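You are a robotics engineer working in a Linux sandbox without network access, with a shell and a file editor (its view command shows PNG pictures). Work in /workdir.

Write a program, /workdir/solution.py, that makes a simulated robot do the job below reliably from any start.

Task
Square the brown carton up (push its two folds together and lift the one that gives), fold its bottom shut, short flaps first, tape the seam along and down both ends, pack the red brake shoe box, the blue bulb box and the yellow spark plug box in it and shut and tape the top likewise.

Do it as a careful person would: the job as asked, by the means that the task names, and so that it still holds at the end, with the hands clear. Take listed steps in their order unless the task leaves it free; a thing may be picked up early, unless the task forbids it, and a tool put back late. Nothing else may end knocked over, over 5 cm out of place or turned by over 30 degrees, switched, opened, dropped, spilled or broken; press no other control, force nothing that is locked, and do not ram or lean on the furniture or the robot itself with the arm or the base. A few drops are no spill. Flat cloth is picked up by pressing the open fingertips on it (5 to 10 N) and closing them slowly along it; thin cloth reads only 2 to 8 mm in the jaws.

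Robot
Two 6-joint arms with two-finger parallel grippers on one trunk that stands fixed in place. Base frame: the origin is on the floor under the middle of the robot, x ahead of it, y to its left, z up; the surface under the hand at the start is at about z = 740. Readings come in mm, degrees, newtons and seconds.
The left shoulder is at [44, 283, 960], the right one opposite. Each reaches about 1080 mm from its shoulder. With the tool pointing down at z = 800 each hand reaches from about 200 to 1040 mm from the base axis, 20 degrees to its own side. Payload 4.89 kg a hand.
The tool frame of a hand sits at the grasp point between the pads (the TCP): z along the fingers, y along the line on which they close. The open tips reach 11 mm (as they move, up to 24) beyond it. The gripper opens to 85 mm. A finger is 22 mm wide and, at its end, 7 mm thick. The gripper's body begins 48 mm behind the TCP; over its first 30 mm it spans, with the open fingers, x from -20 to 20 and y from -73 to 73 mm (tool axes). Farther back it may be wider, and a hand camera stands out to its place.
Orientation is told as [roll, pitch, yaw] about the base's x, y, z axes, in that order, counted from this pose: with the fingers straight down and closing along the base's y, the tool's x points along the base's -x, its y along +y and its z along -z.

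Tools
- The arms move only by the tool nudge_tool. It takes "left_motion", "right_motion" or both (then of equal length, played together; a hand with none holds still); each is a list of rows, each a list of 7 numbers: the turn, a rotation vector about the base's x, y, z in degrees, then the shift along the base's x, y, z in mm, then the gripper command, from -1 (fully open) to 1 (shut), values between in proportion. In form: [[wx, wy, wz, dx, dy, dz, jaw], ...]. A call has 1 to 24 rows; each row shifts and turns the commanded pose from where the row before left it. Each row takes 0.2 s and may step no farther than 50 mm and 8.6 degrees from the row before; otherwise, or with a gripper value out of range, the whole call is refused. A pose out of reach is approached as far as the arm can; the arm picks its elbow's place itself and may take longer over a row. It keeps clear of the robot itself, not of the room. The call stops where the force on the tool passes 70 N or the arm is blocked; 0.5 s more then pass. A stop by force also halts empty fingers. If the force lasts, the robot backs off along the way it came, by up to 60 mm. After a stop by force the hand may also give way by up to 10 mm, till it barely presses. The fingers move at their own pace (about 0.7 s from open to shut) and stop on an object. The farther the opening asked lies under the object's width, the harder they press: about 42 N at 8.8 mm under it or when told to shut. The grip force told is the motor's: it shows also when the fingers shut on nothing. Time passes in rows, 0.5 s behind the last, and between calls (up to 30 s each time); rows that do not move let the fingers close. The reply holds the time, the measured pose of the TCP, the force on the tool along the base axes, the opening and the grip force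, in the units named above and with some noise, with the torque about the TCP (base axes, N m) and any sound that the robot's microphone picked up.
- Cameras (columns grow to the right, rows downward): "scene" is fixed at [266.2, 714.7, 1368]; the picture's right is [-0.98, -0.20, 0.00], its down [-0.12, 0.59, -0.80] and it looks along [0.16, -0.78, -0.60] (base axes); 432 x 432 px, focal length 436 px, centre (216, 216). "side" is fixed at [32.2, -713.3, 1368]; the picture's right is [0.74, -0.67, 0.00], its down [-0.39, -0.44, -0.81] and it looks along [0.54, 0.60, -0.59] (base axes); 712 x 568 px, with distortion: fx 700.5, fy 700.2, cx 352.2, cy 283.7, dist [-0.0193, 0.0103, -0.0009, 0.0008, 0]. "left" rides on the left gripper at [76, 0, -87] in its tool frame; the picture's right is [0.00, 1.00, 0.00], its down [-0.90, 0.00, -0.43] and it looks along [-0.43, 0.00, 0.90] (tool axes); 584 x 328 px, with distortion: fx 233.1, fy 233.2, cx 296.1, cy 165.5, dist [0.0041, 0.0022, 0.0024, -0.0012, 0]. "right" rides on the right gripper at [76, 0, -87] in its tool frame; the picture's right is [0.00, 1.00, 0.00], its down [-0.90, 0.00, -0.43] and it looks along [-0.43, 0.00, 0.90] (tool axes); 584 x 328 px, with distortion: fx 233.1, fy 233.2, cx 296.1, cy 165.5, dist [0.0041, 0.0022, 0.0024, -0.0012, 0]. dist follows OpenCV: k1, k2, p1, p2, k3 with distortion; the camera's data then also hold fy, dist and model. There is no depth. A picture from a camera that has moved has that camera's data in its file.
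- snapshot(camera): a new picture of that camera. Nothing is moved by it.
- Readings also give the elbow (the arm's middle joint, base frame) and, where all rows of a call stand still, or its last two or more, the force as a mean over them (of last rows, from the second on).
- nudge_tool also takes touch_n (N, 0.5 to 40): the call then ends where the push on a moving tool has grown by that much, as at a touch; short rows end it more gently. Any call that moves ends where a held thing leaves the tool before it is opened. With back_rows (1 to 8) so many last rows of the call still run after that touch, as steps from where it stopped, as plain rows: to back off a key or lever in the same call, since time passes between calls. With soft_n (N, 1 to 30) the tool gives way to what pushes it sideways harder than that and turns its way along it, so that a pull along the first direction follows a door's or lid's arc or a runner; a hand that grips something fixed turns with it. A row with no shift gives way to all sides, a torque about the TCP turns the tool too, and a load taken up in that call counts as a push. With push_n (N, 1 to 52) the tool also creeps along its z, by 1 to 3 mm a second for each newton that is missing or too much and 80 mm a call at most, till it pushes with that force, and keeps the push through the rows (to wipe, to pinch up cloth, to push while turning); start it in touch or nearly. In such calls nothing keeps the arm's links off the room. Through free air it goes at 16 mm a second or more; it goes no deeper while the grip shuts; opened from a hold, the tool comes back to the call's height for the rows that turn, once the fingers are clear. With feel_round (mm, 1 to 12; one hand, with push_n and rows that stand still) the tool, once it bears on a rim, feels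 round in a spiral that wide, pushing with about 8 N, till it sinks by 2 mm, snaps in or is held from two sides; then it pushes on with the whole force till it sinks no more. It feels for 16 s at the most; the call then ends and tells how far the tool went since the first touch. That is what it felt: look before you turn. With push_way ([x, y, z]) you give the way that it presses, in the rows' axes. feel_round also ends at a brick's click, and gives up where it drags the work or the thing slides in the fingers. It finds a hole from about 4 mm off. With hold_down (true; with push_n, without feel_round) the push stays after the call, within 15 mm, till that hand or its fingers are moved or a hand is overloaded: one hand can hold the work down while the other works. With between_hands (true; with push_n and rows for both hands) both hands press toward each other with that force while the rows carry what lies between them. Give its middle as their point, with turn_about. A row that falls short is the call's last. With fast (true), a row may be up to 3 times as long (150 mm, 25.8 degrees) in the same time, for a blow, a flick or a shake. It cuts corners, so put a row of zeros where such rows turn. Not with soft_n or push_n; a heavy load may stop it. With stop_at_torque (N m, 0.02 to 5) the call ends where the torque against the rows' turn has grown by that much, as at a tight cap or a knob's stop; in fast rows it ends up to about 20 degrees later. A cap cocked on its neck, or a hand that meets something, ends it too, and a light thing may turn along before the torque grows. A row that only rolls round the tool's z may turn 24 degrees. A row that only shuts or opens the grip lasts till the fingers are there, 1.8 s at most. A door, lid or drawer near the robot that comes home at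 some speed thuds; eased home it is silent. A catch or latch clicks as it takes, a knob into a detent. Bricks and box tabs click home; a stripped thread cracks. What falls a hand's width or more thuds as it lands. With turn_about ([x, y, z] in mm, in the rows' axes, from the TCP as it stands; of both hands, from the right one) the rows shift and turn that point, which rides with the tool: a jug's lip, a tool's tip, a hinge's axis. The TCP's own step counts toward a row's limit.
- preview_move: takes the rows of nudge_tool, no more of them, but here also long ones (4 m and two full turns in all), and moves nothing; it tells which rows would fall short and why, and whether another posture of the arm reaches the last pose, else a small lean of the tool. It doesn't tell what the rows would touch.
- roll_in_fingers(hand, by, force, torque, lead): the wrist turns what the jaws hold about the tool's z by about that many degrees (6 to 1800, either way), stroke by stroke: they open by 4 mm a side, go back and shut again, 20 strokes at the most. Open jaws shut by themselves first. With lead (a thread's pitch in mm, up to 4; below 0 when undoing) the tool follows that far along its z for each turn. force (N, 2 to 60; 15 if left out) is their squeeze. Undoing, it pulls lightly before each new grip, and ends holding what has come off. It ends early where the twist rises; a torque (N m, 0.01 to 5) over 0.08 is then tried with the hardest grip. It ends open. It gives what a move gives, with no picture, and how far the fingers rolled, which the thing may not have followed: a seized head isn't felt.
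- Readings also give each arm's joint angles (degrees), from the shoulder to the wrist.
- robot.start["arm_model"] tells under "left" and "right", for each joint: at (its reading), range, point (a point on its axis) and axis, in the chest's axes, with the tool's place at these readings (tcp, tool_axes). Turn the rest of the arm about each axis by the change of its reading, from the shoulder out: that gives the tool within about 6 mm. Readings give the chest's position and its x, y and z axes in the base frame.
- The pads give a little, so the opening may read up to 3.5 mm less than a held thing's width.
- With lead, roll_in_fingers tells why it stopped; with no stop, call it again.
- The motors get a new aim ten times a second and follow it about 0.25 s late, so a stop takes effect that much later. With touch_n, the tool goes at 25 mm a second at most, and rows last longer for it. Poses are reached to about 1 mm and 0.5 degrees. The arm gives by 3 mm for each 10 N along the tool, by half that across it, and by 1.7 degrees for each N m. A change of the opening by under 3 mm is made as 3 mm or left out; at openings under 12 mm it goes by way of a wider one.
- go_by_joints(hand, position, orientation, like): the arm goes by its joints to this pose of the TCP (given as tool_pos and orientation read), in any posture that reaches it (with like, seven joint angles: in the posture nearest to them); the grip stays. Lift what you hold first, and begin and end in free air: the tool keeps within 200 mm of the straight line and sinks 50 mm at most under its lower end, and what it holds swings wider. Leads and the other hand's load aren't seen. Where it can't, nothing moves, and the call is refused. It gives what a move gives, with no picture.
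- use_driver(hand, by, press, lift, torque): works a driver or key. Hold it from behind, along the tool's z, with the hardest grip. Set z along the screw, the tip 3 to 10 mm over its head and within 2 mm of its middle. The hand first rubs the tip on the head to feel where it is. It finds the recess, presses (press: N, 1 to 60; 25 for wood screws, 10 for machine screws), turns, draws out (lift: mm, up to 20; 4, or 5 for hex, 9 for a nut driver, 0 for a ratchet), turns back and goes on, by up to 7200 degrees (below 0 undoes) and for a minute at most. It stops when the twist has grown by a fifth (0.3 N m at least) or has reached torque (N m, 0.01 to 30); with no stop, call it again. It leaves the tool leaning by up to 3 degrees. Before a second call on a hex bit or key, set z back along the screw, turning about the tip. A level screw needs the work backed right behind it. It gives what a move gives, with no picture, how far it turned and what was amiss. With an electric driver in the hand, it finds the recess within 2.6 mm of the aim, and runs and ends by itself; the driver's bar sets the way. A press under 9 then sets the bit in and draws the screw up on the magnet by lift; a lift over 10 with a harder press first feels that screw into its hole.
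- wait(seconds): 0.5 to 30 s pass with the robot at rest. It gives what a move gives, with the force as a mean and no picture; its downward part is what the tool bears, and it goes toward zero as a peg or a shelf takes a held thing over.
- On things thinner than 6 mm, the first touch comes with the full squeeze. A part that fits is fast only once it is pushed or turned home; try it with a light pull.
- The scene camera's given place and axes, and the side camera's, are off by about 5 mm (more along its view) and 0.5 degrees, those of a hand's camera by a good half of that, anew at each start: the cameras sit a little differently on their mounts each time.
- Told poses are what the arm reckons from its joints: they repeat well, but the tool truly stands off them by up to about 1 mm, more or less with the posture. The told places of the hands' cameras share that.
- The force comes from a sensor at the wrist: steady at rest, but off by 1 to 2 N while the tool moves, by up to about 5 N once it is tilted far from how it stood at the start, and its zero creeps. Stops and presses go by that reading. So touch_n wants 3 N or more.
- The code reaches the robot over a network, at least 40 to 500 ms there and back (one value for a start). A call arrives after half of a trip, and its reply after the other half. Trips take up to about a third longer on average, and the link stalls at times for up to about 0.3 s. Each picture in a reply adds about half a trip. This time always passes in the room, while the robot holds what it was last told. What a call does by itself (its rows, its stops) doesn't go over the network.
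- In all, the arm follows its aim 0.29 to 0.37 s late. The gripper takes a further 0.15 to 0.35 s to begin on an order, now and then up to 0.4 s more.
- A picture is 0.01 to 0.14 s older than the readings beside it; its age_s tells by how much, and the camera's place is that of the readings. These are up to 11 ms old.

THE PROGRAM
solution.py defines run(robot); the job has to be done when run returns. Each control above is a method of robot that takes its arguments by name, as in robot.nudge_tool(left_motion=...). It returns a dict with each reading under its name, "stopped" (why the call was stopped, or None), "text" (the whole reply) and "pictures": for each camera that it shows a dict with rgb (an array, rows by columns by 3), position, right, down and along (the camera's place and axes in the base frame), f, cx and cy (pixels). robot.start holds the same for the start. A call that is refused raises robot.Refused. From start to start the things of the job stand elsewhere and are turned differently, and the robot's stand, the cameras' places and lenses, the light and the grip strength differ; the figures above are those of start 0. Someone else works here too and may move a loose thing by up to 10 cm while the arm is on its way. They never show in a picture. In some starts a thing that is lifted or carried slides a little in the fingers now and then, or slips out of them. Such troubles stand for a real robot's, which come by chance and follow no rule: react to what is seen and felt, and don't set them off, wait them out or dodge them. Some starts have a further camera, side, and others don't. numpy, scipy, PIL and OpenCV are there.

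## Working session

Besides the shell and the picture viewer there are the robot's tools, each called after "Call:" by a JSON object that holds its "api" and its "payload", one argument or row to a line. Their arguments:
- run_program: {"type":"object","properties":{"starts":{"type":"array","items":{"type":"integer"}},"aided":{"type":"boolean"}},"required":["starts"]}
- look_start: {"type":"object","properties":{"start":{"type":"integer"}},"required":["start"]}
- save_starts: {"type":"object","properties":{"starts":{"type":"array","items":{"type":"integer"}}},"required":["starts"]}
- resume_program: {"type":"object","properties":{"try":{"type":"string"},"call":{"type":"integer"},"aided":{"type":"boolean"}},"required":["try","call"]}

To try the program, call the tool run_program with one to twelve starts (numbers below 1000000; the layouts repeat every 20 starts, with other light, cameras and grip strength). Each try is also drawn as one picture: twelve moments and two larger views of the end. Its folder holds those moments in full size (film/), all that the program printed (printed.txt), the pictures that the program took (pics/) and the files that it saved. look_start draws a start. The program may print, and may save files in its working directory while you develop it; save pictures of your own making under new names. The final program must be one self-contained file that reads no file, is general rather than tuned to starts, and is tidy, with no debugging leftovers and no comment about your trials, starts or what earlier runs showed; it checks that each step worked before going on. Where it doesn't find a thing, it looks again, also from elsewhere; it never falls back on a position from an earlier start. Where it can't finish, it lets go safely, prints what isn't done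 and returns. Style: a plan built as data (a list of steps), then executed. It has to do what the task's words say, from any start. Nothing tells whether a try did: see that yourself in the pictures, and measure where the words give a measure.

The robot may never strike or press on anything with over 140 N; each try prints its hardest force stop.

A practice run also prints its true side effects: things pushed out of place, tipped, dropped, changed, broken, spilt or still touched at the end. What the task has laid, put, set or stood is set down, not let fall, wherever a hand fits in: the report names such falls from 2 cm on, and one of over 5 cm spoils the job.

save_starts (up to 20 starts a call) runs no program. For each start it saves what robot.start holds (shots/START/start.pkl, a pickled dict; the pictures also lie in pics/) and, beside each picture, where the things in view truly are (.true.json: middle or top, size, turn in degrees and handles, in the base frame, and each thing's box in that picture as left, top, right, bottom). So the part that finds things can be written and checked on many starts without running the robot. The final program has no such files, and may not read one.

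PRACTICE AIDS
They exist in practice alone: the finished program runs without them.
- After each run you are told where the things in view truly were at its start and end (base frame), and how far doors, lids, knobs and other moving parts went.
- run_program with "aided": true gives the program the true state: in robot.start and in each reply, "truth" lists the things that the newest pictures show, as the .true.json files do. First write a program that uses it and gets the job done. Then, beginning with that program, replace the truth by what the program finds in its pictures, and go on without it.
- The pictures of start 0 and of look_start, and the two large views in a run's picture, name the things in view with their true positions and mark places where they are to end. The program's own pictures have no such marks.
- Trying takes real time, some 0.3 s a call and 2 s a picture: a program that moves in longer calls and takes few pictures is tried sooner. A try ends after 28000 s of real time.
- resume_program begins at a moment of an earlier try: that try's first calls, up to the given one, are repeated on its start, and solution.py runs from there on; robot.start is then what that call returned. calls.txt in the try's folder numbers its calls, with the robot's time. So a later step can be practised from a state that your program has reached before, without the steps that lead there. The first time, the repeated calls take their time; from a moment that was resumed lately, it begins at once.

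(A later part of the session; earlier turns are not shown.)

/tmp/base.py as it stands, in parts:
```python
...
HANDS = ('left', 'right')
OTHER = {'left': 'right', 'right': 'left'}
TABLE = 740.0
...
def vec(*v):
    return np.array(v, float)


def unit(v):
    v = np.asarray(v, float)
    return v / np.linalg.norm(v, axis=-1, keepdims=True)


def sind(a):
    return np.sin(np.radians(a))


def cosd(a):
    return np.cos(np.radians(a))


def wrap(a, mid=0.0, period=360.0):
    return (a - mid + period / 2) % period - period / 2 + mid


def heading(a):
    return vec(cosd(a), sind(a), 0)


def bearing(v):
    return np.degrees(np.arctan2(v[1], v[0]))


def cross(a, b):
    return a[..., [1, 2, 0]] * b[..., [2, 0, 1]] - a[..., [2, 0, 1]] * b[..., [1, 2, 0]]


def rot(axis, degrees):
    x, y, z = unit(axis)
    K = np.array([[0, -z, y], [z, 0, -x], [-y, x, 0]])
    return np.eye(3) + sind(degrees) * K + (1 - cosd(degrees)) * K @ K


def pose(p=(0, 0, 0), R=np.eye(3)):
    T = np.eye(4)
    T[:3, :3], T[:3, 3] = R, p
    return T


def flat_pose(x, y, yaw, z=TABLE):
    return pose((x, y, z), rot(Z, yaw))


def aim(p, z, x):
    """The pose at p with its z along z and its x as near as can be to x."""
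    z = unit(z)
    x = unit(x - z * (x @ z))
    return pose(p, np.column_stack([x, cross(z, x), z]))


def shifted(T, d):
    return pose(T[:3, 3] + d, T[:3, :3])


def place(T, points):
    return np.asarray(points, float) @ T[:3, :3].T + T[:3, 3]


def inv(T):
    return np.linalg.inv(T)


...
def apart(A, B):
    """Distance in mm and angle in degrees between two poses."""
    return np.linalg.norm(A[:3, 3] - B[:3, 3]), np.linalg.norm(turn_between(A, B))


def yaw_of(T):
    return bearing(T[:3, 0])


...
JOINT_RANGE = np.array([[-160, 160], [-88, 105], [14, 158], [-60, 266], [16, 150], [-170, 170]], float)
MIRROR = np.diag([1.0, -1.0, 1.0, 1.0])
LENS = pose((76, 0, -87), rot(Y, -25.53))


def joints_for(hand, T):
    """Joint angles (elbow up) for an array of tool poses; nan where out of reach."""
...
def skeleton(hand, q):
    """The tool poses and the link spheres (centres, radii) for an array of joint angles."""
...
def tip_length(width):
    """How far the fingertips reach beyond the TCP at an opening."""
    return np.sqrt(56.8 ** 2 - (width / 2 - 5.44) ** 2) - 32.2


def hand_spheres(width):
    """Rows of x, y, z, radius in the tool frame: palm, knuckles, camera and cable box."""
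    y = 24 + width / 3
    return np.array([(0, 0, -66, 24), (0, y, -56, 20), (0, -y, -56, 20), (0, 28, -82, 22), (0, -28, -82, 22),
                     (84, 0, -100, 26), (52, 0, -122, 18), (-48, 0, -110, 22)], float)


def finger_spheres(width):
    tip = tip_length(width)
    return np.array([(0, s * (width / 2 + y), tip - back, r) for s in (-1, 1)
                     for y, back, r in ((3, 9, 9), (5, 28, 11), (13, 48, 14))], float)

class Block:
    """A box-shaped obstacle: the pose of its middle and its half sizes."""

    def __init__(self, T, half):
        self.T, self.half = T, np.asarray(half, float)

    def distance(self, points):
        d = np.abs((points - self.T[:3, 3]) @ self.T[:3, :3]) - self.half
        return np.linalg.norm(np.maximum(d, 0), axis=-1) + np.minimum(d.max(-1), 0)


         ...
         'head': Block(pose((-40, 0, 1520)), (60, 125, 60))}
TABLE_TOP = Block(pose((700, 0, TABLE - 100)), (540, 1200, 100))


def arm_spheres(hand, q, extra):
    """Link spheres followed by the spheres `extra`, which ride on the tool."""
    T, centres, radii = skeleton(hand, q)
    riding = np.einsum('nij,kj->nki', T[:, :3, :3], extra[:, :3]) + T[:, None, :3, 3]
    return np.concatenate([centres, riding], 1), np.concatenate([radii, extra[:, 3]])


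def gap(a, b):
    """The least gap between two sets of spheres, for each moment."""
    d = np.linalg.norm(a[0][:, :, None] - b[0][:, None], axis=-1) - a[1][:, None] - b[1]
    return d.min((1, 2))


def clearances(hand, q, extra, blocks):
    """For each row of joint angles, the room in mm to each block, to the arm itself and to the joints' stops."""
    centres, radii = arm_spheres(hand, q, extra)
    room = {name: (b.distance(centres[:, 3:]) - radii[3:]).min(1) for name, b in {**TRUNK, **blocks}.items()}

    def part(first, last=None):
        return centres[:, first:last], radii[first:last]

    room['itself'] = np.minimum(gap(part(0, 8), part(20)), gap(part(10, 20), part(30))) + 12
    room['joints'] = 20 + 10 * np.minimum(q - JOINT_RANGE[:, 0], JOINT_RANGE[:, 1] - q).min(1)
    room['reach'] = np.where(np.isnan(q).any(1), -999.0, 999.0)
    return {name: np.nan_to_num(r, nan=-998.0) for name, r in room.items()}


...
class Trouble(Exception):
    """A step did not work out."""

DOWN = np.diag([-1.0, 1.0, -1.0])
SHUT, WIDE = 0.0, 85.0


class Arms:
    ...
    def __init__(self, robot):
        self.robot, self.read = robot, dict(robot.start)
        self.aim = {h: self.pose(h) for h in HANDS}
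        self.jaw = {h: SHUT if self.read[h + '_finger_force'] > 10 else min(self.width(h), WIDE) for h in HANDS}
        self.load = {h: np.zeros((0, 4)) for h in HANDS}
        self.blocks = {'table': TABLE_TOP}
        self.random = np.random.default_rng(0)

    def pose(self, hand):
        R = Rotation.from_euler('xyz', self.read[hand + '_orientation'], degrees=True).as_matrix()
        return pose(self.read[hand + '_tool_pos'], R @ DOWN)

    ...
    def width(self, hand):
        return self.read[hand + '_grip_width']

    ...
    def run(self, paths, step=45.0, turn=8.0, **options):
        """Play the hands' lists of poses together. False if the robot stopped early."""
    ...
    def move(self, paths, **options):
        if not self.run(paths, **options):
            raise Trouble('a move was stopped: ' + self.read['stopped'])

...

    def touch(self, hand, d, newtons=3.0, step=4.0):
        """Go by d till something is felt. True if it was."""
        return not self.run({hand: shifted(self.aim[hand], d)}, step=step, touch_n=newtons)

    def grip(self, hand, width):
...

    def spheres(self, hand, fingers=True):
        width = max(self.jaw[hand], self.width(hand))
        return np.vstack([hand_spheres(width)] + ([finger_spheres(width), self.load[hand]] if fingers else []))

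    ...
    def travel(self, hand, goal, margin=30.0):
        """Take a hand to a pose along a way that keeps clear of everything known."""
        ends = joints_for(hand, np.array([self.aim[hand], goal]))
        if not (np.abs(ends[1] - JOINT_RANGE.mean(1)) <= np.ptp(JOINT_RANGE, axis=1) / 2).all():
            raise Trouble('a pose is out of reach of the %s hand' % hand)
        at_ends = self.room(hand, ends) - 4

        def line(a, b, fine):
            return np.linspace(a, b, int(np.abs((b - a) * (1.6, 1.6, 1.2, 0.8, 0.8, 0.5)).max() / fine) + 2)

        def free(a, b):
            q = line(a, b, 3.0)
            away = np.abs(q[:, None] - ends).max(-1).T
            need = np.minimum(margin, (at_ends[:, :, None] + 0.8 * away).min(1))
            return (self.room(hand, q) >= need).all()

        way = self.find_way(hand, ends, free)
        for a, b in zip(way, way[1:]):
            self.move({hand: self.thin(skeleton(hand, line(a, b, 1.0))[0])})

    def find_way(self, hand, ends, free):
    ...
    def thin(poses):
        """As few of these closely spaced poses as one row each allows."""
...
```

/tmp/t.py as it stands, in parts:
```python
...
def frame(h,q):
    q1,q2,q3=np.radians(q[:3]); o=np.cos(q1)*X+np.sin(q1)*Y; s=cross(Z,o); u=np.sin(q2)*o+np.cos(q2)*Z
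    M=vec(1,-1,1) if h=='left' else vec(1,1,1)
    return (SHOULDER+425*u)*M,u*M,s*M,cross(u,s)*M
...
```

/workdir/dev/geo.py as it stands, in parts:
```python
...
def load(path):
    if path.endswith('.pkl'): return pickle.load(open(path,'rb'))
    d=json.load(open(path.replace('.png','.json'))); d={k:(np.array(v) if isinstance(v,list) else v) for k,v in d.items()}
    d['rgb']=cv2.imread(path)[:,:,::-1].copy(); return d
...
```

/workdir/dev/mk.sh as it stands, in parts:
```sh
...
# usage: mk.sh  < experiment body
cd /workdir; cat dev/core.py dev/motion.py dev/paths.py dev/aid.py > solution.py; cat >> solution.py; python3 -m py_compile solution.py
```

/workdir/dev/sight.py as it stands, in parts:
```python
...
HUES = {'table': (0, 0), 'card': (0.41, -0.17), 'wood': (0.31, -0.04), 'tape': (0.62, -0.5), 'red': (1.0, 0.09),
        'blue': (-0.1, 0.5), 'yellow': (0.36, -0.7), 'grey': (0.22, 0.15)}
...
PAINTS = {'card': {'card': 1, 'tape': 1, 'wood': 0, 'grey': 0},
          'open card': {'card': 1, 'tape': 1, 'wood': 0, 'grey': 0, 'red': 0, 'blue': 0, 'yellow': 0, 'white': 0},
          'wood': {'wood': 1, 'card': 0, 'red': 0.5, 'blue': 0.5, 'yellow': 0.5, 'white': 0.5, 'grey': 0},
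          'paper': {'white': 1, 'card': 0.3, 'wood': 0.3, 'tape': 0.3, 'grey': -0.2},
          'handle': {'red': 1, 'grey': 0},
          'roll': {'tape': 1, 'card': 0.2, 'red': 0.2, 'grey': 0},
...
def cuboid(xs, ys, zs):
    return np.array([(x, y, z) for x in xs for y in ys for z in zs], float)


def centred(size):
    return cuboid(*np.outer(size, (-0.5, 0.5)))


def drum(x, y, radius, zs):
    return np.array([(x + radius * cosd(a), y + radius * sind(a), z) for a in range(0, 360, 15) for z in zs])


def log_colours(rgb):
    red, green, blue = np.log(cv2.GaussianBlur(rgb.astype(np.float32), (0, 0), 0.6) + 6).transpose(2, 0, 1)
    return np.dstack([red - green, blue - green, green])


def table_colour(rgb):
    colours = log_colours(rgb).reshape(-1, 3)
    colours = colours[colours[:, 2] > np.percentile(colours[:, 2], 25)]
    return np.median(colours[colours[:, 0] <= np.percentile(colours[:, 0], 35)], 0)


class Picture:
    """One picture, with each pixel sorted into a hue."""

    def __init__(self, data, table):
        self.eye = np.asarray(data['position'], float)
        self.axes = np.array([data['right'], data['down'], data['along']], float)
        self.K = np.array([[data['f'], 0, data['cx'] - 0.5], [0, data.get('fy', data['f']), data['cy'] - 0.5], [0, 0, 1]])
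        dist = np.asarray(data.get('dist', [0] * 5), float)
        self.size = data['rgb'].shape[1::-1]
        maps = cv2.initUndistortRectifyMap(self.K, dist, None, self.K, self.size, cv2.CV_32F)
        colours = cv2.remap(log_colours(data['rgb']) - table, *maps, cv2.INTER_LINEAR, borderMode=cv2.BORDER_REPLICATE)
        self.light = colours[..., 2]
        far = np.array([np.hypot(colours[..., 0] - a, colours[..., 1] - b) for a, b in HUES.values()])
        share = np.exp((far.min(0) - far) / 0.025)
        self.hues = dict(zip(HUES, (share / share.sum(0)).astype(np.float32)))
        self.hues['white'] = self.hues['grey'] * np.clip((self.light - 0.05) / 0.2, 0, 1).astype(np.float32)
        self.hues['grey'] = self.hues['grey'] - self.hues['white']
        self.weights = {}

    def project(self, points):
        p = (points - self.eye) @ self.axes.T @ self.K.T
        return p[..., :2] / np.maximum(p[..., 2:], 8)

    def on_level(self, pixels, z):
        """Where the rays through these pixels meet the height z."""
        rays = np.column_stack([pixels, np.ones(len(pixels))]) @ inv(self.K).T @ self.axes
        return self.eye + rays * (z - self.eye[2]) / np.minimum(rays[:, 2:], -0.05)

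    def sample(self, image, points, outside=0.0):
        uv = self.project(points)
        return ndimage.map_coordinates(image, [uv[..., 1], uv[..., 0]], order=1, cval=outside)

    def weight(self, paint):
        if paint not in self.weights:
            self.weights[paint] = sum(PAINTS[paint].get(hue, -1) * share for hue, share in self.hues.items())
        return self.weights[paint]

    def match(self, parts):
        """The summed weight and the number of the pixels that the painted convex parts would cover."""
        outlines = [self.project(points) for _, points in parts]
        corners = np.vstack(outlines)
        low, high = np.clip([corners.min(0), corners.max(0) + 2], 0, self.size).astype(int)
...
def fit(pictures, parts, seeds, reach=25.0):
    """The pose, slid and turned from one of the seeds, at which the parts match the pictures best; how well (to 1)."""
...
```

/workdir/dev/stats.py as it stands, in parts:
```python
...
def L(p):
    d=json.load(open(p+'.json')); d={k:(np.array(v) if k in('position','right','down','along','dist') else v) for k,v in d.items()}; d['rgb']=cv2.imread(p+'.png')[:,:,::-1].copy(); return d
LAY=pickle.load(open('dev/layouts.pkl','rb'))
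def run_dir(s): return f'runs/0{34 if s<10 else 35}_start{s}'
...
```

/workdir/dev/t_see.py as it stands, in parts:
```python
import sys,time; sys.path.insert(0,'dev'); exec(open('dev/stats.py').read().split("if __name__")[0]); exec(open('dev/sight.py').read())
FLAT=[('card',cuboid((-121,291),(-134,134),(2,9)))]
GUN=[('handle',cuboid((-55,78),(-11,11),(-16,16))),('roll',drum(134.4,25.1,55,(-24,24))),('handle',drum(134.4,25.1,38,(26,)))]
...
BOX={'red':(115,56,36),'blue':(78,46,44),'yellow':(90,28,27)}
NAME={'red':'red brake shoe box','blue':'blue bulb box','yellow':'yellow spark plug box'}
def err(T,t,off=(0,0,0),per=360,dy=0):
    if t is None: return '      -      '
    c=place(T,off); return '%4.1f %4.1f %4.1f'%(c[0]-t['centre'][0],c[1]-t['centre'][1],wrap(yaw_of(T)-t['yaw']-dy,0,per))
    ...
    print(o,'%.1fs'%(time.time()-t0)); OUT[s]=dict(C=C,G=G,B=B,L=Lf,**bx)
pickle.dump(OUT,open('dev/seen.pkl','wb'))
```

```bash
cd /workdir; python3 - <<'E'
s=open('dev/sight.py').read()
old=s[s.index("class Picture:"):s.index("    def sample(self")]
new='''class Picture:
    """One picture, with each pixel sorted into a hue. `mount` corrects the camera's told pose."""

    def __init__(self, data, table, mount):
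        self.told = pose(data['position'], np.column_stack([data['right'], data['down'], data['along']]))
        self.mount = mount
        self.K = vec((data['f'], 0, data['cx'] - 0.5), (0, data.get('fy', data['f']), data['cy'] - 0.5), (0, 0, 1))
        self.size = data['rgb'].shape[1::-1]
        maps = cv2.initUndistortRectifyMap(self.K, vec(*data.get('dist', [0] * 5)), None, self.K, self.size, cv2.CV_32F)
        self.rgb = cv2.remap(np.ascontiguousarray(data['rgb']), *maps, cv2.INTER_CUBIC, borderMode=cv2.BORDER_REPLICATE)
        colours = log_colours(self.rgb) - table
        self.light = colours[..., 2]
        far = np.array([np.hypot(colours[..., 0] - a, colours[..., 1] - b) for a, b in HUES.values()])
        share = np.exp((far.min(0) - far) / 0.025)
        self.hues = dict(zip(HUES, np.float32(share / share.sum(0))))
        self.hues['white'] = self.hues['grey'] * np.float32(np.clip((self.light - 0.05) / 0.2, 0, 1))
        self.hues['grey'] = self.hues['grey'] - self.hues['white']
        self.weights = {}

    def project(self, points):
        T = self.told @ self.mount
        p = (points - T[:3, 3]) @ T[:3, :3] @ self.K.T
        return p[..., :2] / np.maximum(p[..., 2:], 8)

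    def rays(self, pixels):
        T = self.told @ self.mount
        return T[:3, 3], unit(np.column_stack([pixels, np.ones(len(pixels))]) @ inv(self.K).T @ T[:3, :3].T)

    def on_level(self, pixels, z):
        """Where the rays through these pixels meet the height z."""
        eye, rays = self.rays(pixels)
        return eye + rays * (z - eye[2]) / np.minimum(rays[:, 2:], -0.05)

'''
s=s.replace(old,new)
s=s.replace('''            self.weights[paint] = sum(PAINTS[paint].get(hue, -1) * share for hue, share in self.hues.items())
''','''            weight = sum(PAINTS[paint].get(hue, -1) * share for hue, share in self.hues.items())
            self.weights[paint] = cv2.morphologyEx(weight, cv2.MORPH_CLOSE, np.ones((5, 5), np.uint8))
''')
s+='''

def calibrate(pictures, mounts):
    """Correct the cameras' mounts so that the rays to the same spots in different pictures meet."""
    sift, matcher = cv2.SIFT_create(1200, contrastThreshold=0.012, enable_precise_upscale=True), cv2.BFMatcher()
    spots = [sift.detectAndCompute(cv2.cvtColor(p.rgb, cv2.COLOR_RGB2GRAY), None) for p in pictures]

    def meeting(a, on_a, b, on_b):
        (eye_a, ray_a), (eye_b, ray_b) = a.rays(on_a), b.rays(on_b)
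        normal = cross(ray_a, ray_b)
        spread = np.linalg.norm(normal, axis=1) + 1e-9
        far = (cross(eye_b - eye_a, ray_b) * normal).sum(1) / spread ** 2
        return normal @ (eye_b - eye_a) / spread / far * a.K[0, 0], eye_a[2] + far * ray_a[:, 2], spread

    pairs = []
    for (a, (at_a, of_a)), (b, (at_b, of_b)) in itertools.combinations(zip(pictures, spots), 2):
        good = [m for m, n in matcher.knnMatch(of_a, of_b, k=2) if m.distance < 0.75 * n.distance]
        on_a = np.reshape([at_a[m.queryIdx].pt for m in good], (-1, 2))
        on_b = np.reshape([at_b[m.trainIdx].pt for m in good], (-1, 2))
        miss, height, spread = meeting(a, on_a, b, on_b)
        keep = (np.abs(miss) < 10) & (height > TABLE - 40) & (height < TABLE + 280) & (spread > 0.15)
        pairs.append((a, on_a[keep], b, on_b[keep]))

    def misses(p):
        for mount, q in zip(mounts, p.reshape(-1, 6)):
            mount[:] = pose(q[:3], Rotation.from_rotvec(q[3:] / 10, degrees=True).as_matrix())
        return np.concatenate([meeting(*pair)[0] for pair in pairs] + [p / 8])

    r = optimize.least_squares(misses, np.zeros(6 * len(mounts)), loss='soft_l1', f_scale=0.4)
    r = optimize.least_squares(misses, r.x, loss='cauchy', f_scale=0.6)
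    return r.x, misses(r.x)
'''
open('dev/sight.py','w').write(s)
c=open('dev/core.py').read()
if 'itertools' not in c: open('dev/core.py','w').write('import itertools\n\n'+c)
E
cat dev/core.py dev/motion.py dev/paths.py > /tmp/base.py
cat > dev/t_cal.py <<'E'
exec(open('dev/t_see.py').read().split("OUT={}")[0])
for s in (1,4,9,15,2):
    t0=time.time(); names=[h+str(k) for h in HANDS for k in range(4)]; D={n:L(f'runs/038_start{s}/'+n) for n in names+['board','gun']}
    ref={h:table_colour(D[h+'0']['rgb']) for h in HANDS}; M={h:np.eye(4) for h in HANDS}
    P=[Picture(D[n],ref[n[:-1]],M[n[:-1]]) for n in names]; T=LAY[s]
    x,m=calibrate(P,list(M.values())); print(s,np.round(x,1),len(m),np.round(np.percentile(abs(m),(50,90)),2),'%.1fs'%(time.time()-t0))
    C0=flat_pose(*T['brown carton']['centre'][:2],T['brown carton']['yaw'])
    print('  C',*[err(fit([p],FLAT,[C0])[0],T['brown carton'])+' |' for p in P[:3]+P[4:7]])
    t=T['blue bulb box']; print('  b',*[err(fit([p],[('blue',centred(BOX['blue']))],[flat_pose(*t['centre'][:2],t['yaw'],780)],8)[0],t)+' |' for p in P[:3]])
    PB=[Picture(D['board'],ref['left'],M['left'])]; o='  '
    for k,z in BOX.items():
        t=T[NAME[k]]; A,q=fit(PB,[(k,centred(z))],[flat_pose(*t['centre'][:2],t['yaw'],758+z[2]/2)],10); o+='%s %s %.2f|'%(k[0],err(A,t,per=180),q)
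    t=T['red tape gun']; G,q=fit([Picture(D['gun'],ref['right'],M['right'])],GUN,[flat_pose(*t['handles'][0][:2],t['yaw'],769)],8); print(o,'G',err(G,t,(94,17,0)),'%.2f'%q)
E
OMP_NUM_THREADS=1 python3 dev/t_cal.py; python3 dev/mont.py /tmp/m.png 3 584 runs/038_start9/{left1,left2,board,right1,right2,gun}.png
```

```text
1 [-2.8  2.7  1.2 -2.5 -1.5 -0.8 -1.6 -0.2  4.1  1.5  1.5  0.8] 554 [0.27 2.19] 3.5s
  C -0.1 -0.3 -0.8 |  0.9 -1.4 -0.6 | -0.3 -1.7 -0.5 | -2.7 -2.2 -0.4 | -0.4  1.0 -0.7 | -2.7  2.2 -0.3 |
  b  0.7  1.8 -1.9 | -0.0  2.3 -0.5 |  0.5  1.8 -0.2 |
  r  0.7  0.7 -0.0 0.77|b  0.3  1.1  0.1 0.92|y  0.6  1.2  0.3 0.79| G -4.0 -0.7  0.4 0.68
4 [-0.2 -1.7  6.1 -0.7  0.1  2.2  2.8 -1.  -1.   1.1  2.4 -0. ] 462 [0.3  1.43] 2.5s
  C -0.1 -2.4 -0.5 |  1.6 -1.2 -0.9 | -1.5  0.3 -2.2 | -1.6 -3.8 -0.1 |  0.3 -6.9 -0.3 | -2.9  1.8 -0.4 |
  b  1.4  0.4  0.8 |  1.0  0.9 -0.3 |  2.2  0.9  0.2 |
  r  4.2  1.4 -0.6 0.71|b  1.3  0.9  0.6 0.87|y  3.6  1.3  0.5 0.74| G -2.5 -0.4  0.9 0.72
9 [-2.8 -1.3  0.3 -9.  -4.3  4.5 -1.1 -0.8 -4.3 -1.5  3.6 -1.3] 608 [0.23 1.69] 3.2s
  C  2.0 -3.3 -0.2 |  0.7 -2.3 -0.0 |  2.5 -1.8  0.2 |  0.8 -0.8  0.8 | -2.1 -1.0  1.3 | -2.6 -0.9  0.8 |
  b -0.8 -0.9  1.4 | -3.0 -0.8  0.9 | -2.2  0.3 -0.4 |
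  r -6.2 -1.1 -4.0 0.78|b -1.0 -0.6 -0.3 0.81|y -0.4 -0.6  1.0 0.79| G -2.8  1.0  0.3 0.73
15 [-1.8  2.1 -1.9 -4.6 -2.6  0.8 -2.   0.1  4.6  0.3  0.3 -3.6] 373 [0.23 1.77] 3.4s
  C -2.3 -0.4  0.6 | -0.5 -2.1  0.1 |  0.0  0.0  0.0 | -1.1 -0.8  0.2 | -1.2 -4.7  0.5 | -1.7  3.1  0.2 |
  b -1.0  1.4 -0.0 | -6.1  7.4  5.3 | -0.7  2.9 -0.5 |
  r -0.2  0.9 -0.1 0.74|b -1.3  1.0 -0.1 0.75|y -0.7  2.2 -0.5 0.92| G -2.8  1.6  1.0 0.71
2 [-1.6  0.9  0.2  0.3  4.  -1.8 -3.1 -0.5 -3.6  0.7 -0.9 -0.6] 425 [0.28 2.5 ] 3.1s
  C  0.7 -4.1  0.2 |  1.3 -4.0  0.3 | -2.1 -2.9 -0.7 |  0.5 -1.5  1.2 | -1.3 -0.6  1.6 | -0.3  0.5  1.3 |
  b  2.2 -0.7  2.4 | -0.4  0.3 -0.2 |  0.7  0.7  1.7 |
  r -3.2 -2.7  0.0 0.69|b -2.9 -2.3  0.3 0.76|y -2.7 -1.3 -0.3 0.78| G -2.5  0.8  0.4 0.73
```

View /tmp/m.png

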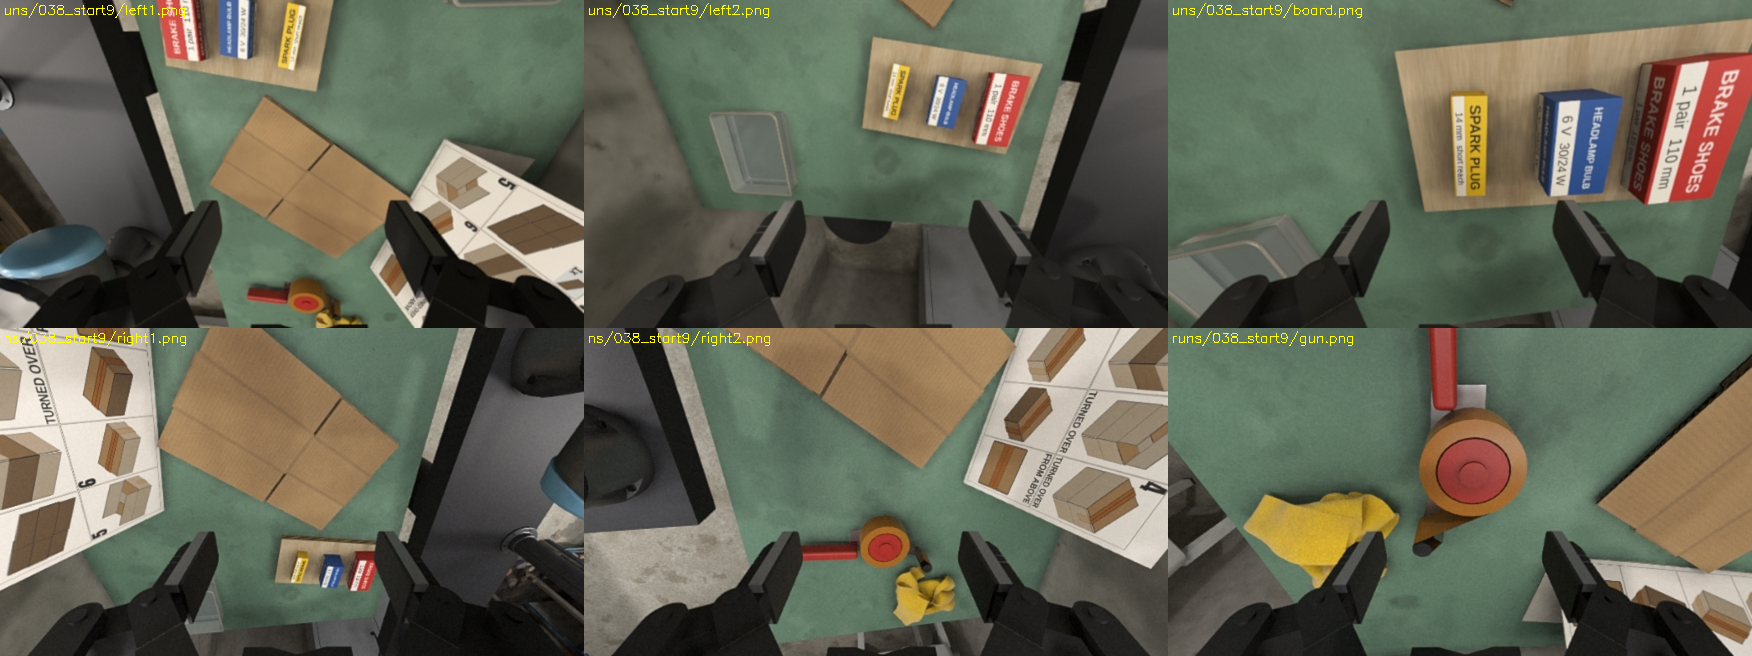

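```bash
cd /workdir
python3 - <<'E'
c=open('dev/core.py').read()
c=c.replace('''def flat_pose(x, y, yaw, z=TABLE):
    return pose((x, y, z), rot(Z, yaw))
''','''def flat_pose(x, y, yaw, z=TABLE):
    """A level pose, or an array of them."""
    T = np.tile(np.eye(4), np.shape(yaw) + (1, 1))
    T[..., 0, 0] = T[..., 1, 1] = cosd(yaw)
    T[..., 1, 0], T[..., 0, 1] = sind(yaw), -sind(yaw)
    T[..., 0, 3], T[..., 1, 3], T[..., 2, 3] = x, y, z
    return T
''')
c=c.replace('''def bearing(v):
    return np.degrees(np.arctan2(v[1], v[0]))


''','')
c=c.replace('''    return np.asarray(points, float) @ T[:3, :3].T + T[:3, 3]
''','''    """Points given in the frame T (or in each of an array of frames), in the outer frame."""
    points = np.asarray(points, float)
    return points @ np.swapaxes(T[..., :3, :3], -1, -2) + (T[..., None, :3, 3] if T.ndim > 2 else T[:3, 3])
''')
c=c.replace('''    return bearing(T[:3, 0])
''','''    return np.degrees(np.arctan2(T[..., 1, 0], T[..., 0, 0]))


def slide(A, B, t):
    """The level pose a fraction t of the way from A to B; B may be an array of poses."""
    x, y = np.moveaxis(A[:2, 3] + t * (B[..., :2, 3] - A[:2, 3]), -1, 0)
    return flat_pose(x, y, yaw_of(A) + t * wrap(yaw_of(B) - yaw_of(A)))
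''')
old=c[c.index("def hand_spheres"):c.index("class Block")]
c=c.replace(old,'''def hand_spheres(width):
    """Rows of x, y, z, radius in the tool frame: palm, camera, cable box, knuckles and fingers."""
    tip = tip_length(width)
    side = [(24, -82, 22), (45 + width / 9, -74, 20), (width / 2 + 17, tip - 52, 18),
            (width / 2 + 5, tip - 28, 11), (width / 2 + 4, tip - 9, 9)]
    return np.array([(0, 0, -68, 22), (86, 0, -98, 20), (54, 0, -114, 15), (-42, 0, -101, 25)]
                    + [(0, s * y, z, r) for y, z, r in side for s in (-1, 1)], float)


''')
c=c.replace('''    d = np.linalg.norm(a[0][:, :, None] - b[0][:, None], axis=-1) - a[1][:, None] - b[1]
    return d.min((1, 2))
''','''    squares = (a[0] ** 2).sum(-1)[:, :, None] + (b[0] ** 2).sum(-1)[:, None] - 2 * a[0] @ b[0].transpose(0, 2, 1)
    return (np.sqrt(np.abs(squares)) - a[1][:, None] - b[1]).min((1, 2))
''')
c=c.replace('''    riding = np.einsum('nij,kj->nki', T[:, :3, :3], extra[:, :3]) + T[:, None, :3, 3]
    return np.concatenate([centres, riding], 1), np.concatenate([radii, extra[:, 3]])
''','''    return np.concatenate([centres, place(T, extra[:, :3])], 1), np.concatenate([radii, extra[:, 3]])
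''')
c=c.replace("room['joints'] = 20 + 10 * np.minimum","room['joints'] = 8 * np.minimum")
c=c.replace("TABLE_TOP = Block(pose((700, 0, TABLE - 100)), (540, 1200, 100))\n","")
c=c.replace("LENS = pose((76, 0, -87), rot(Y, -25.53))\n","")
c=c.replace("""    room['reach'] = np.where(np.isnan(q).any(1), -999.0, 999.0)
    return {name: np.nan_to_num(r, nan=-998.0) for name, r in room.items()}
""","""    return {name: np.nan_to_num(r, nan=-999.0) for name, r in room.items()}


def least_room(tasks, blocks):
    \"\"\"`tasks` gives for one hand or both an array of poses [choice, moment] and the spheres that ride on the
    tool. Returns the least clearance of each choice.\"\"\"
    rooms, bodies = [], []
    for hand, (poses, extra) in tasks.items():
        q = joints_for(hand, poses.reshape(-1, 4, 4))
        rooms += clearances(hand, q, extra, blocks).values()
        bodies.append(arm_spheres(hand, q, extra))
    if len(bodies) == 2:
        rooms.append(np.nan_to_num(gap(*bodies), nan=-999.0))
    return np.min(rooms, 0).reshape(poses.shape[:-2]).min(-1)
""")
open('dev/core.py','w').write(c)

m=open('dev/motion.py').read()
m=m.replace("SHUT, WIDE = 0.0, 85.0\n","SHUT, WIDE = 0.0, 85.0\nREST = {'left': pose((400, 330, 1150), DOWN), 'right': pose((400, -520, 1150), DOWN)}\n")
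m=m.replace("self.blocks = {'table': TABLE_TOP}","self.blocks = {'table': Block(pose((700, 0, TABLE - 100)), (540, 1200, 100))}")
old=m[m.index("    def spheres("):m.index("        at_ends = self.room")]
m=m.replace(old,'''    def spheres(self, hand):
        return np.vstack([hand_spheres(min(max(self.jaw[hand], self.width(hand)), WIDE)), self.load[hand]])

    def between_arms(self, hand, q):
        """The gap between one arm at these joint angles and the other where it is."""
        other = OTHER[hand]
        still = arm_spheres(other, joints_for(other, self.aim[other][None]), self.spheres(other))
        return np.nan_to_num(gap(arm_spheres(hand, q, self.spheres(hand)), still), nan=999.0)

    def room(self, hand, q):
        return np.array([*clearances(hand, q, self.spheres(hand), self.blocks).values(), self.between_arms(hand, q)])

    def easiest(self, hand, choices):
        """The index of the list of poses with room enough whose first is the least way off."""
        choices = np.array(choices)
        room = least_room({hand: (choices, self.spheres(hand))}, self.blocks)
        way = np.abs(joints_for(hand, choices[:, 0]) - joints_for(hand, self.aim[hand][None])) @ JOINT_SWEEP
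        if room.max() < 0:
            raise Trouble('the %s hand cannot get there' % hand)
        return int(np.nanargmax(10 * np.minimum(room, 40) - way))

    def go(self, goals):
        """Take the hands to their poses one after the other; an arm that is in the way goes to rest first."""
        def free(hand):
            return self.between_arms(hand, joints_for(hand, goals[hand][None]))[0]

        for hand in sorted(goals, key=free, reverse=True):
            if free(hand) < 12:
                self.travel(OTHER[hand], REST[OTHER[hand]])
            self.travel(hand, goals[hand])

    def travel(self, hand, goal, margin=30.0):
        """Take a hand to a pose along a way that keeps clear of everything known."""
        ends = joints_for(hand, np.array([self.aim[hand], goal]))
        if not (np.abs(ends[1] - JOINT_RANGE.mean(1)) <= np.ptp(JOINT_RANGE, axis=1) / 2).all():
            raise Trouble('a pose is out of reach of the %s hand' % hand)
''')
m=m.replace("np.abs((b - a) * (1.6, 1.6, 1.2, 0.8, 0.8, 0.5))","np.abs((b - a) * JOINT_SWEEP)")
m=m.replace("DOWN = np.diag","JOINT_SWEEP = vec(1.6, 1.6, 1.2, 0.8, 0.8, 0.5)\nDOWN = np.diag")
m=m.replace('''            self.move({hand: self.thin(skeleton(hand, line(a, b, 1.0))[0])})
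''','''            self.move({hand: self.thin(skeleton(hand, line(a, b, 1.0))[0]) + [goal] * 2 * (b is way[-1])})
        # Rows are steps from a commanded pose, so what the arm stands off in free air is taken out here.
        if np.max(np.divide(apart(self.pose(hand), goal), (1.0, 0.4))) > 1:
            self.aim[hand] = self.pose(hand)
            self.move({hand: [goal] * 2})
''')
m=m.replace('''    def touch(self, hand, d, newtons=3.0, step=4.0):
        """Go by d till something is felt. True if it was."""
        return not self.run({hand: shifted(self.aim[hand], d)}, step=step, touch_n=newtons)
''','''    def touch(self, hand, goal, newtons=4.0, step=4.0):
        """Go toward a pose till something is felt. Returns the distance that was left to go."""
        self.run({hand: goal}, step=step, touch_n=newtons)
        return apart(self.aim[hand], goal)[0]
''')
open('dev/motion.py','w').write(m)
E
cat > dev/things.py <<'E'


# ---------------------------------------------------------------- the things and the ways to handle them

CARD = 3.5
LONG, SHORT, FLAP = 240.0, 170.0, 85.0
LONG_HINGE, SHORT_HINGE = 50.5, 47.0
LYING, BOTTOM_UP, UPRIGHT = -90, -180, 0
SHORT_FLAPS, LONG_FLAPS = 0, 1
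FOLD_REST = {SHORT_FLAPS: 85.0, LONG_FLAPS: 53.0}
FLAT_CARTON = [('card', cuboid((-121, 291), (-134, 134), (2, 9)))]

# The gun's frame: x along the handle toward the head, y toward the roll, z along the roller's axis.
GUN = [('handle', cuboid((-55, 78), (-11, 11), (-16, 16))), ('roll', drum(134.4, 25.1, 55, (-24, 24))),
       ('handle', drum(134.4, 25.1, 38, (26,)))]
GUN_HEIGHT, HANDLE_WIDTH = 29.0, 22.0
GUN_SPHERES = vec((-42, 0, 0, 20), (-10, 0, 0, 20), (22, 0, 0, 20), (134, 25, 0, 60), (195, -15, 0, 34),
                  (228, -28, 16, 20), (228, -28, -16, 20))
GUN_GRIP = aim((59, 0, 4), X * sind(22) - Z * cosd(22), -X)
ROLLER, ROLLER_RADIUS = vec(239.2, -35.5, 0), 12.5

BOARD_SIZE = vec(280, 160, 18)
BOARD = [('wood', centred(BOARD_SIZE) + BOARD_SIZE[2] / 2 * Z)]
LEAFLET_FOOT = pose((-96, 0, 0), rot(Y, 27))
LEAFLET = [('paper', place(LEAFLET_FOOT, cuboid((0,), (-210, 210), (0, 297))))]
BOX_SIZES = {'red': (115, 56, 36), 'blue': (78, 46, 44), 'yellow': (90, 28, 27)}
# Where each box goes so that the hand fits in beside it: x, y, yaw and roll in the carton, and the grip's offset.
PACKING = {'red': (-53, -11, -56, -5, 14), 'blue': (57, -18, -127, 8, 8), 'yellow': (-3, 32, 139, -8, -20)}


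def carton_parts(roll, folds):
    """The panels of the squared carton over its place on the table. `folds` holds the angles of the short and
    long flaps at the bottom and at the top; x runs along the long walls."""
    panels = []
    for kind, (out, across, half, wide, hinge) in enumerate(((X, Y, LONG / 2, SHORT / 2, SHORT_HINGE),
                                                             (Y, X, SHORT / 2, LONG / 2, LONG_HINGE))):
        for side in (-1, 1):
            axes = np.array([side * out, across, Z])
            panels.append(cuboid((half, half + CARD), (-wide - CARD, wide + CARD), (-hinge, hinge)) @ axes)
            for end, angles in zip((-1, 1), folds):
                flap = place(pose((half, 0, hinge), rot(Y, -angles[kind])), cuboid((0, CARD), (-wide, wide), (0, FLAP)))
                panels.append(flap * (1, 1, end) @ axes)
    turned = np.array(panels) @ rot(X, roll).T
    return [('open card', panel - turned[..., 2].min() * Z) for panel in turned]


def middle_height(roll, folds):
    return carton_parts(roll, folds)[0][1][:, 2].mean()


def outline_of(parts):
    """Points all round the parts' footprint."""
    corners = np.vstack([points for _, points in parts])
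    xs, ys = np.linspace(corners.min(0), corners.max(0), 7).T[:2]
    return np.vstack([cuboid(xs, ys[::6], (0,)), cuboid(xs[::6], ys, (0,))])


def block_round(T, parts):
    corners = np.vstack([points for _, points in parts])
    return Block(T @ pose((corners.min(0) + corners.max(0)) / 2), np.ptp(corners, axis=0) / 2)


def riding(spheres, grip):
    """Spheres of a held thing, in the frame of the tool that stands at `grip` in the thing's frame."""
    return np.column_stack([place(inv(grip), spheres[:, :3]), spheres[:, 3]])


def backed(T, distance):
    return T @ pose((0, 0, -distance))


def fingertips(point, outward, lean, width, up=Z):
    """The hand leaning from `up` toward `outward`, camera outside, the inner edge of both tips at `point`."""
    T = aim(point, -up * cosd(lean) - outward * sind(lean), outward)
    return T @ pose((11, 0, -tip_length(width)))


def squaring_hands(angle):
    """Hand poses at the low fold and at the rising fold, in the frame of the carton's lower long wall.

    On its way up the second hand turns so that one finger comes to bear on the top wall: from there on it
    holds the carton by itself."""
    lean = np.clip(angle - 65, 0, 30)
    squeeze = np.interp(angle, (8, 15, 25), (16, 8, 0))
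    rise = 22 * sind(lean)
    low = vec(-121 + squeeze + rise * cosd(angle) - np.interp(angle, (20, 70), (0, 3)), 0, 1 + rise)
    tilt, twist = np.interp(angle, (40, 68), (0, 26)), np.interp(angle, (68, 88), (0, 60))
    depth = np.interp(angle, (0, 30, 70, 86, 92, 110, 135), (15, 22, 20, 20, 25, 25, 23.5))
    height = max(1, 2 * CARD + SHORT * sind(angle) - depth)
    at_corner = SHORT * cosd(angle) + CARD * sind(angle) - (depth - CARD) * sind(tilt) * sind(twist)
    on_wall = ((height - CARD) * cosd(angle) + CARD) / sind(angle) if angle > 60 else at_corner
    high = vec(120 + max(at_corner, on_wall) - squeeze, 22 - 18 * sind(tilt), height)
    turned = pose(high, rot(Z, -twist) @ rot(X, -tilt)) @ fingertips(vec(0, -25, 0), X, 0, 50)
    return np.array([fingertips(low, -X, lean, 60), turned])


def clamp_hands(height, tilt, gap_mm):
    """Hand poses on the two end walls at a height over the carton's place, tilted about its length."""
    return np.array([fingertips(s * X * (LONG / 2 + CARD + gap_mm) + height * Z, s * X, 30, 70, rot(X, tilt) @ Z)
                     for s in (-1, 1)])


def flap_hands(kind, angle, gap_mm=0.0):
    """Hand poses on two facing flaps folded in by `angle`, from the middle of the long flaps' hinges (the rim)."""
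    axis, half, height = (Y, SHORT / 2, 0) if kind == LONG_FLAPS else (X, LONG / 2, SHORT_HINGE - LONG_HINGE)
    radius = 60.0
    lean = np.interp(angle, (0, 60), (12, 24)) if kind == LONG_FLAPS else np.interp(angle, (90, 135), (18, 12))
    out = half - radius * sind(angle) + (CARD + gap_mm) * cosd(angle)
    up = height + radius * cosd(angle) + (CARD + gap_mm) * sind(angle)
    return np.array([fingertips(s * out * axis + up * Z, s * axis, lean, 50) for s in (-1, 1)])


def gun_at(along, up, lean):
    """The gun's pose with its roller's axis at (along, up) from the rim, rolling toward the rim's +x."""
    return aim(vec(along, 0, up), Y, X * sind(lean) - Z * cosd(lean)) @ pose(-ROLLER)


def holding_hand(along, toward, lean, up=0.0):
    """The open hand with a fingertip on each long flap, from the rim."""
    return fingertips(vec(along, 0, CARD + up) - 11 * cosd(lean) * heading(toward) * 0, heading(toward), lean, WIDE)


END, TOP = LONG / 2 + CARD + ROLLER_RADIUS, CARD + ROLLER_RADIUS
# The roller's straight runs: from and to (along, up), the way that it presses, and the gun's lean.
RUNS = {'first end': ((-END, -56), (-END, -4), (1, 0), 5),
        'top, begun': ((-116, TOP), (-78, TOP), (0, -1), -20),
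        'top': ((-78, TOP), (120, TOP), (0, -1), -20),
        'second end': ((END, -6), (END, -56), (-1, 0), -68)}
GUN_ARRIVES, GUN_LEAVES = (-END - 35, 30, 5), (END + 30, 105, -60)
FIRST_HOLD, SECOND_HOLD = (80, -128, 45), (-85, 180, 15)


def box_grip(hue, size):
    """The tool's pose in a box's frame."""
    return pose((PACKING[hue][4], 0, size[2] / 2 + tip_length(size[1]) - 20), DOWN)


def packed_pose(hue, size, way):
    """A box's pose just over the floor of the upright carton, in one of four mirrored layouts."""
    x, y, yaw, roll, _ = PACKING[hue]
    T = pose((x, y, 2 * CARD + 3 + size[2] / 2 + size[1] / 2 * sind(abs(roll))), rot(Z, yaw) @ rot(X, roll))
    return pose(R=rot(Z, 180 * (way // 2))) @ (MIRROR @ T @ MIRROR if way % 2 else T)


class Ground:
    """A map of the table top: how far each spot is from the edge and from anything that lies on it."""
    CELL, HEIGHT = 5.0, 75.0
    CORNER = vec(100, -1150, TABLE)

    def __init__(self, pictures, carton):
        cells = self.CORNER + self.CELL * np.stack([*np.mgrid[:250, :380], np.zeros((250, 380))], -1)
        green = np.max([p.sample(p.hues['table'], cells) for p in pictures], 0) > 0.5
        green = ndimage.binary_opening(ndimage.binary_closing(green), iterations=2)
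        labels, _ = ndimage.label(green)
        spots = cells[labels == np.argmax(np.bincount(labels[green]))]
        (x, y), size, yaw = cv2.minAreaRect(np.float32(spots[:, :2]))
        self.table = Block(flat_pose(x, y, yaw, TABLE - 100), (size[0] / 2, size[1] / 2, 100))
        self.back = np.percentile(spots[:, 0], 99.5)
        taken = ~green & (self.table.distance(cells - 100 * Z) < -15) & (carton.distance(cells + 5 * Z) > 14)
        taken = ndimage.binary_opening(taken)
        self.free = self.CELL * (ndimage.distance_transform_edt(~taken) - ndimage.distance_transform_edt(taken))

    def beside(self, points):
        index = np.nan_to_num((points - self.CORNER)[..., :2]) / self.CELL
        return ndimage.map_coordinates(self.free, np.moveaxis(index, -1, 0), order=1, mode='nearest')

    def distance(self, points):
        beside, over = self.beside(points), points[..., 2] - TABLE - self.HEIGHT
        return np.hypot(np.maximum(beside, 0), np.maximum(over, 0)) + np.minimum(np.maximum(beside, over), 0)

    def room_for(self, frames, outline, overhang=0.0):
        """For each frame, the room that a footprint has there."""
        points = place(frames, outline)
        return np.minimum(self.beside(points), 20 + overhang - self.table.distance(points - 100 * Z)).min(-1)
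E
sed -i 's/ - 11 \* cosd(lean) \* heading(toward) \* 0,/,/' dev/things.py
python3 - <<'E'
s=open('/workdir/dev/sight.py').read()
s=s.replace("""    r = optimize.least_squares(misses, np.zeros(6 * len(mounts)), loss='soft_l1', f_scale=0.4)
    r = optimize.least_squares(misses, r.x, loss='cauchy', f_scale=0.6)
    return r.x, misses(r.x)
""","""    rough = optimize.least_squares(misses, np.zeros(6 * len(mounts)), loss='soft_l1', f_scale=0.4).x
    misses(optimize.least_squares(misses, rough, loss='cauchy', f_scale=0.6).x)
""")
s=s.replace("""        return ndimage.map_coordinates(image, [uv[..., 1], uv[..., 0]], order=1, cval=outside)
""","""        return ndimage.map_coordinates(image, [uv[..., 1], uv[..., 0]], order=1, cval=outside)
""")
open('/workdir/dev/sight.py','w').write(s)
E
cat dev/core.py dev/motion.py dev/sight.py dev/things.py > /tmp/base.py
cat > dev/t_map.py <<'E'
import sys; sys.path.insert(0,'dev'); exec(open('dev/stats.py').read().split("if __name__")[0])
SEEN=pickle.load(open('dev/seen.pkl','rb')); W={}; ims=[]
for s in range(20):
    names=('right0','left0','right1','left1'); D={n:L(run_dir(s)+'/'+n) for n in names}
    ref={h:table_colour(D[h+'0']['rgb']) for h in HANDS}
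    P=[Picture(D[n],ref[n[:-1]],np.eye(4)) for n in names]; t=LAY[s]['brown carton']; F=flat_pose(*t['centre'][:2],t['yaw'])
    g=Ground(P,block_round(F,FLAT_CARTON)); W[s]=dict(SEEN[s],C=F,ground=g.__dict__|{'table':(g.table.T,g.table.half)})
    im=cv2.cvtColor(np.uint8(np.clip(g.free*2+100*(g.free>0),0,255)),cv2.COLOR_GRAY2BGR)
    def poly(P,c): cv2.polylines(im,[np.int32(cv2.convexHull(np.float32((P-g.CORNER)[:,1::-1]/5)))],True,c)
    poly(place(g.table.T,centred(2*g.table.half)),(0,200,0)); poly(place(F,FLAT_CARTON[0][1]),(0,0,255)); poly(place(SEEN[s]['L'],LEAFLET[0][1]),(255,0,0))
    cv2.putText(im,'%d back %d gap %d %d'%(s,g.back,*[g.beside(place(F,cuboid((u,),(-40,40),(0,)))).min() for u in(-120,290)]),(3,14),0,.5,(0,0,255)); ims.append(im)
pickle.dump(W,open('dev/worlds.pkl','wb'))
cv2.imwrite('/tmp/m.png',np.vstack([np.hstack(ims[r:r+5]) for r in range(0,20,5)]))
E
python3 dev/t_map.py
```

```text
(no output)
```

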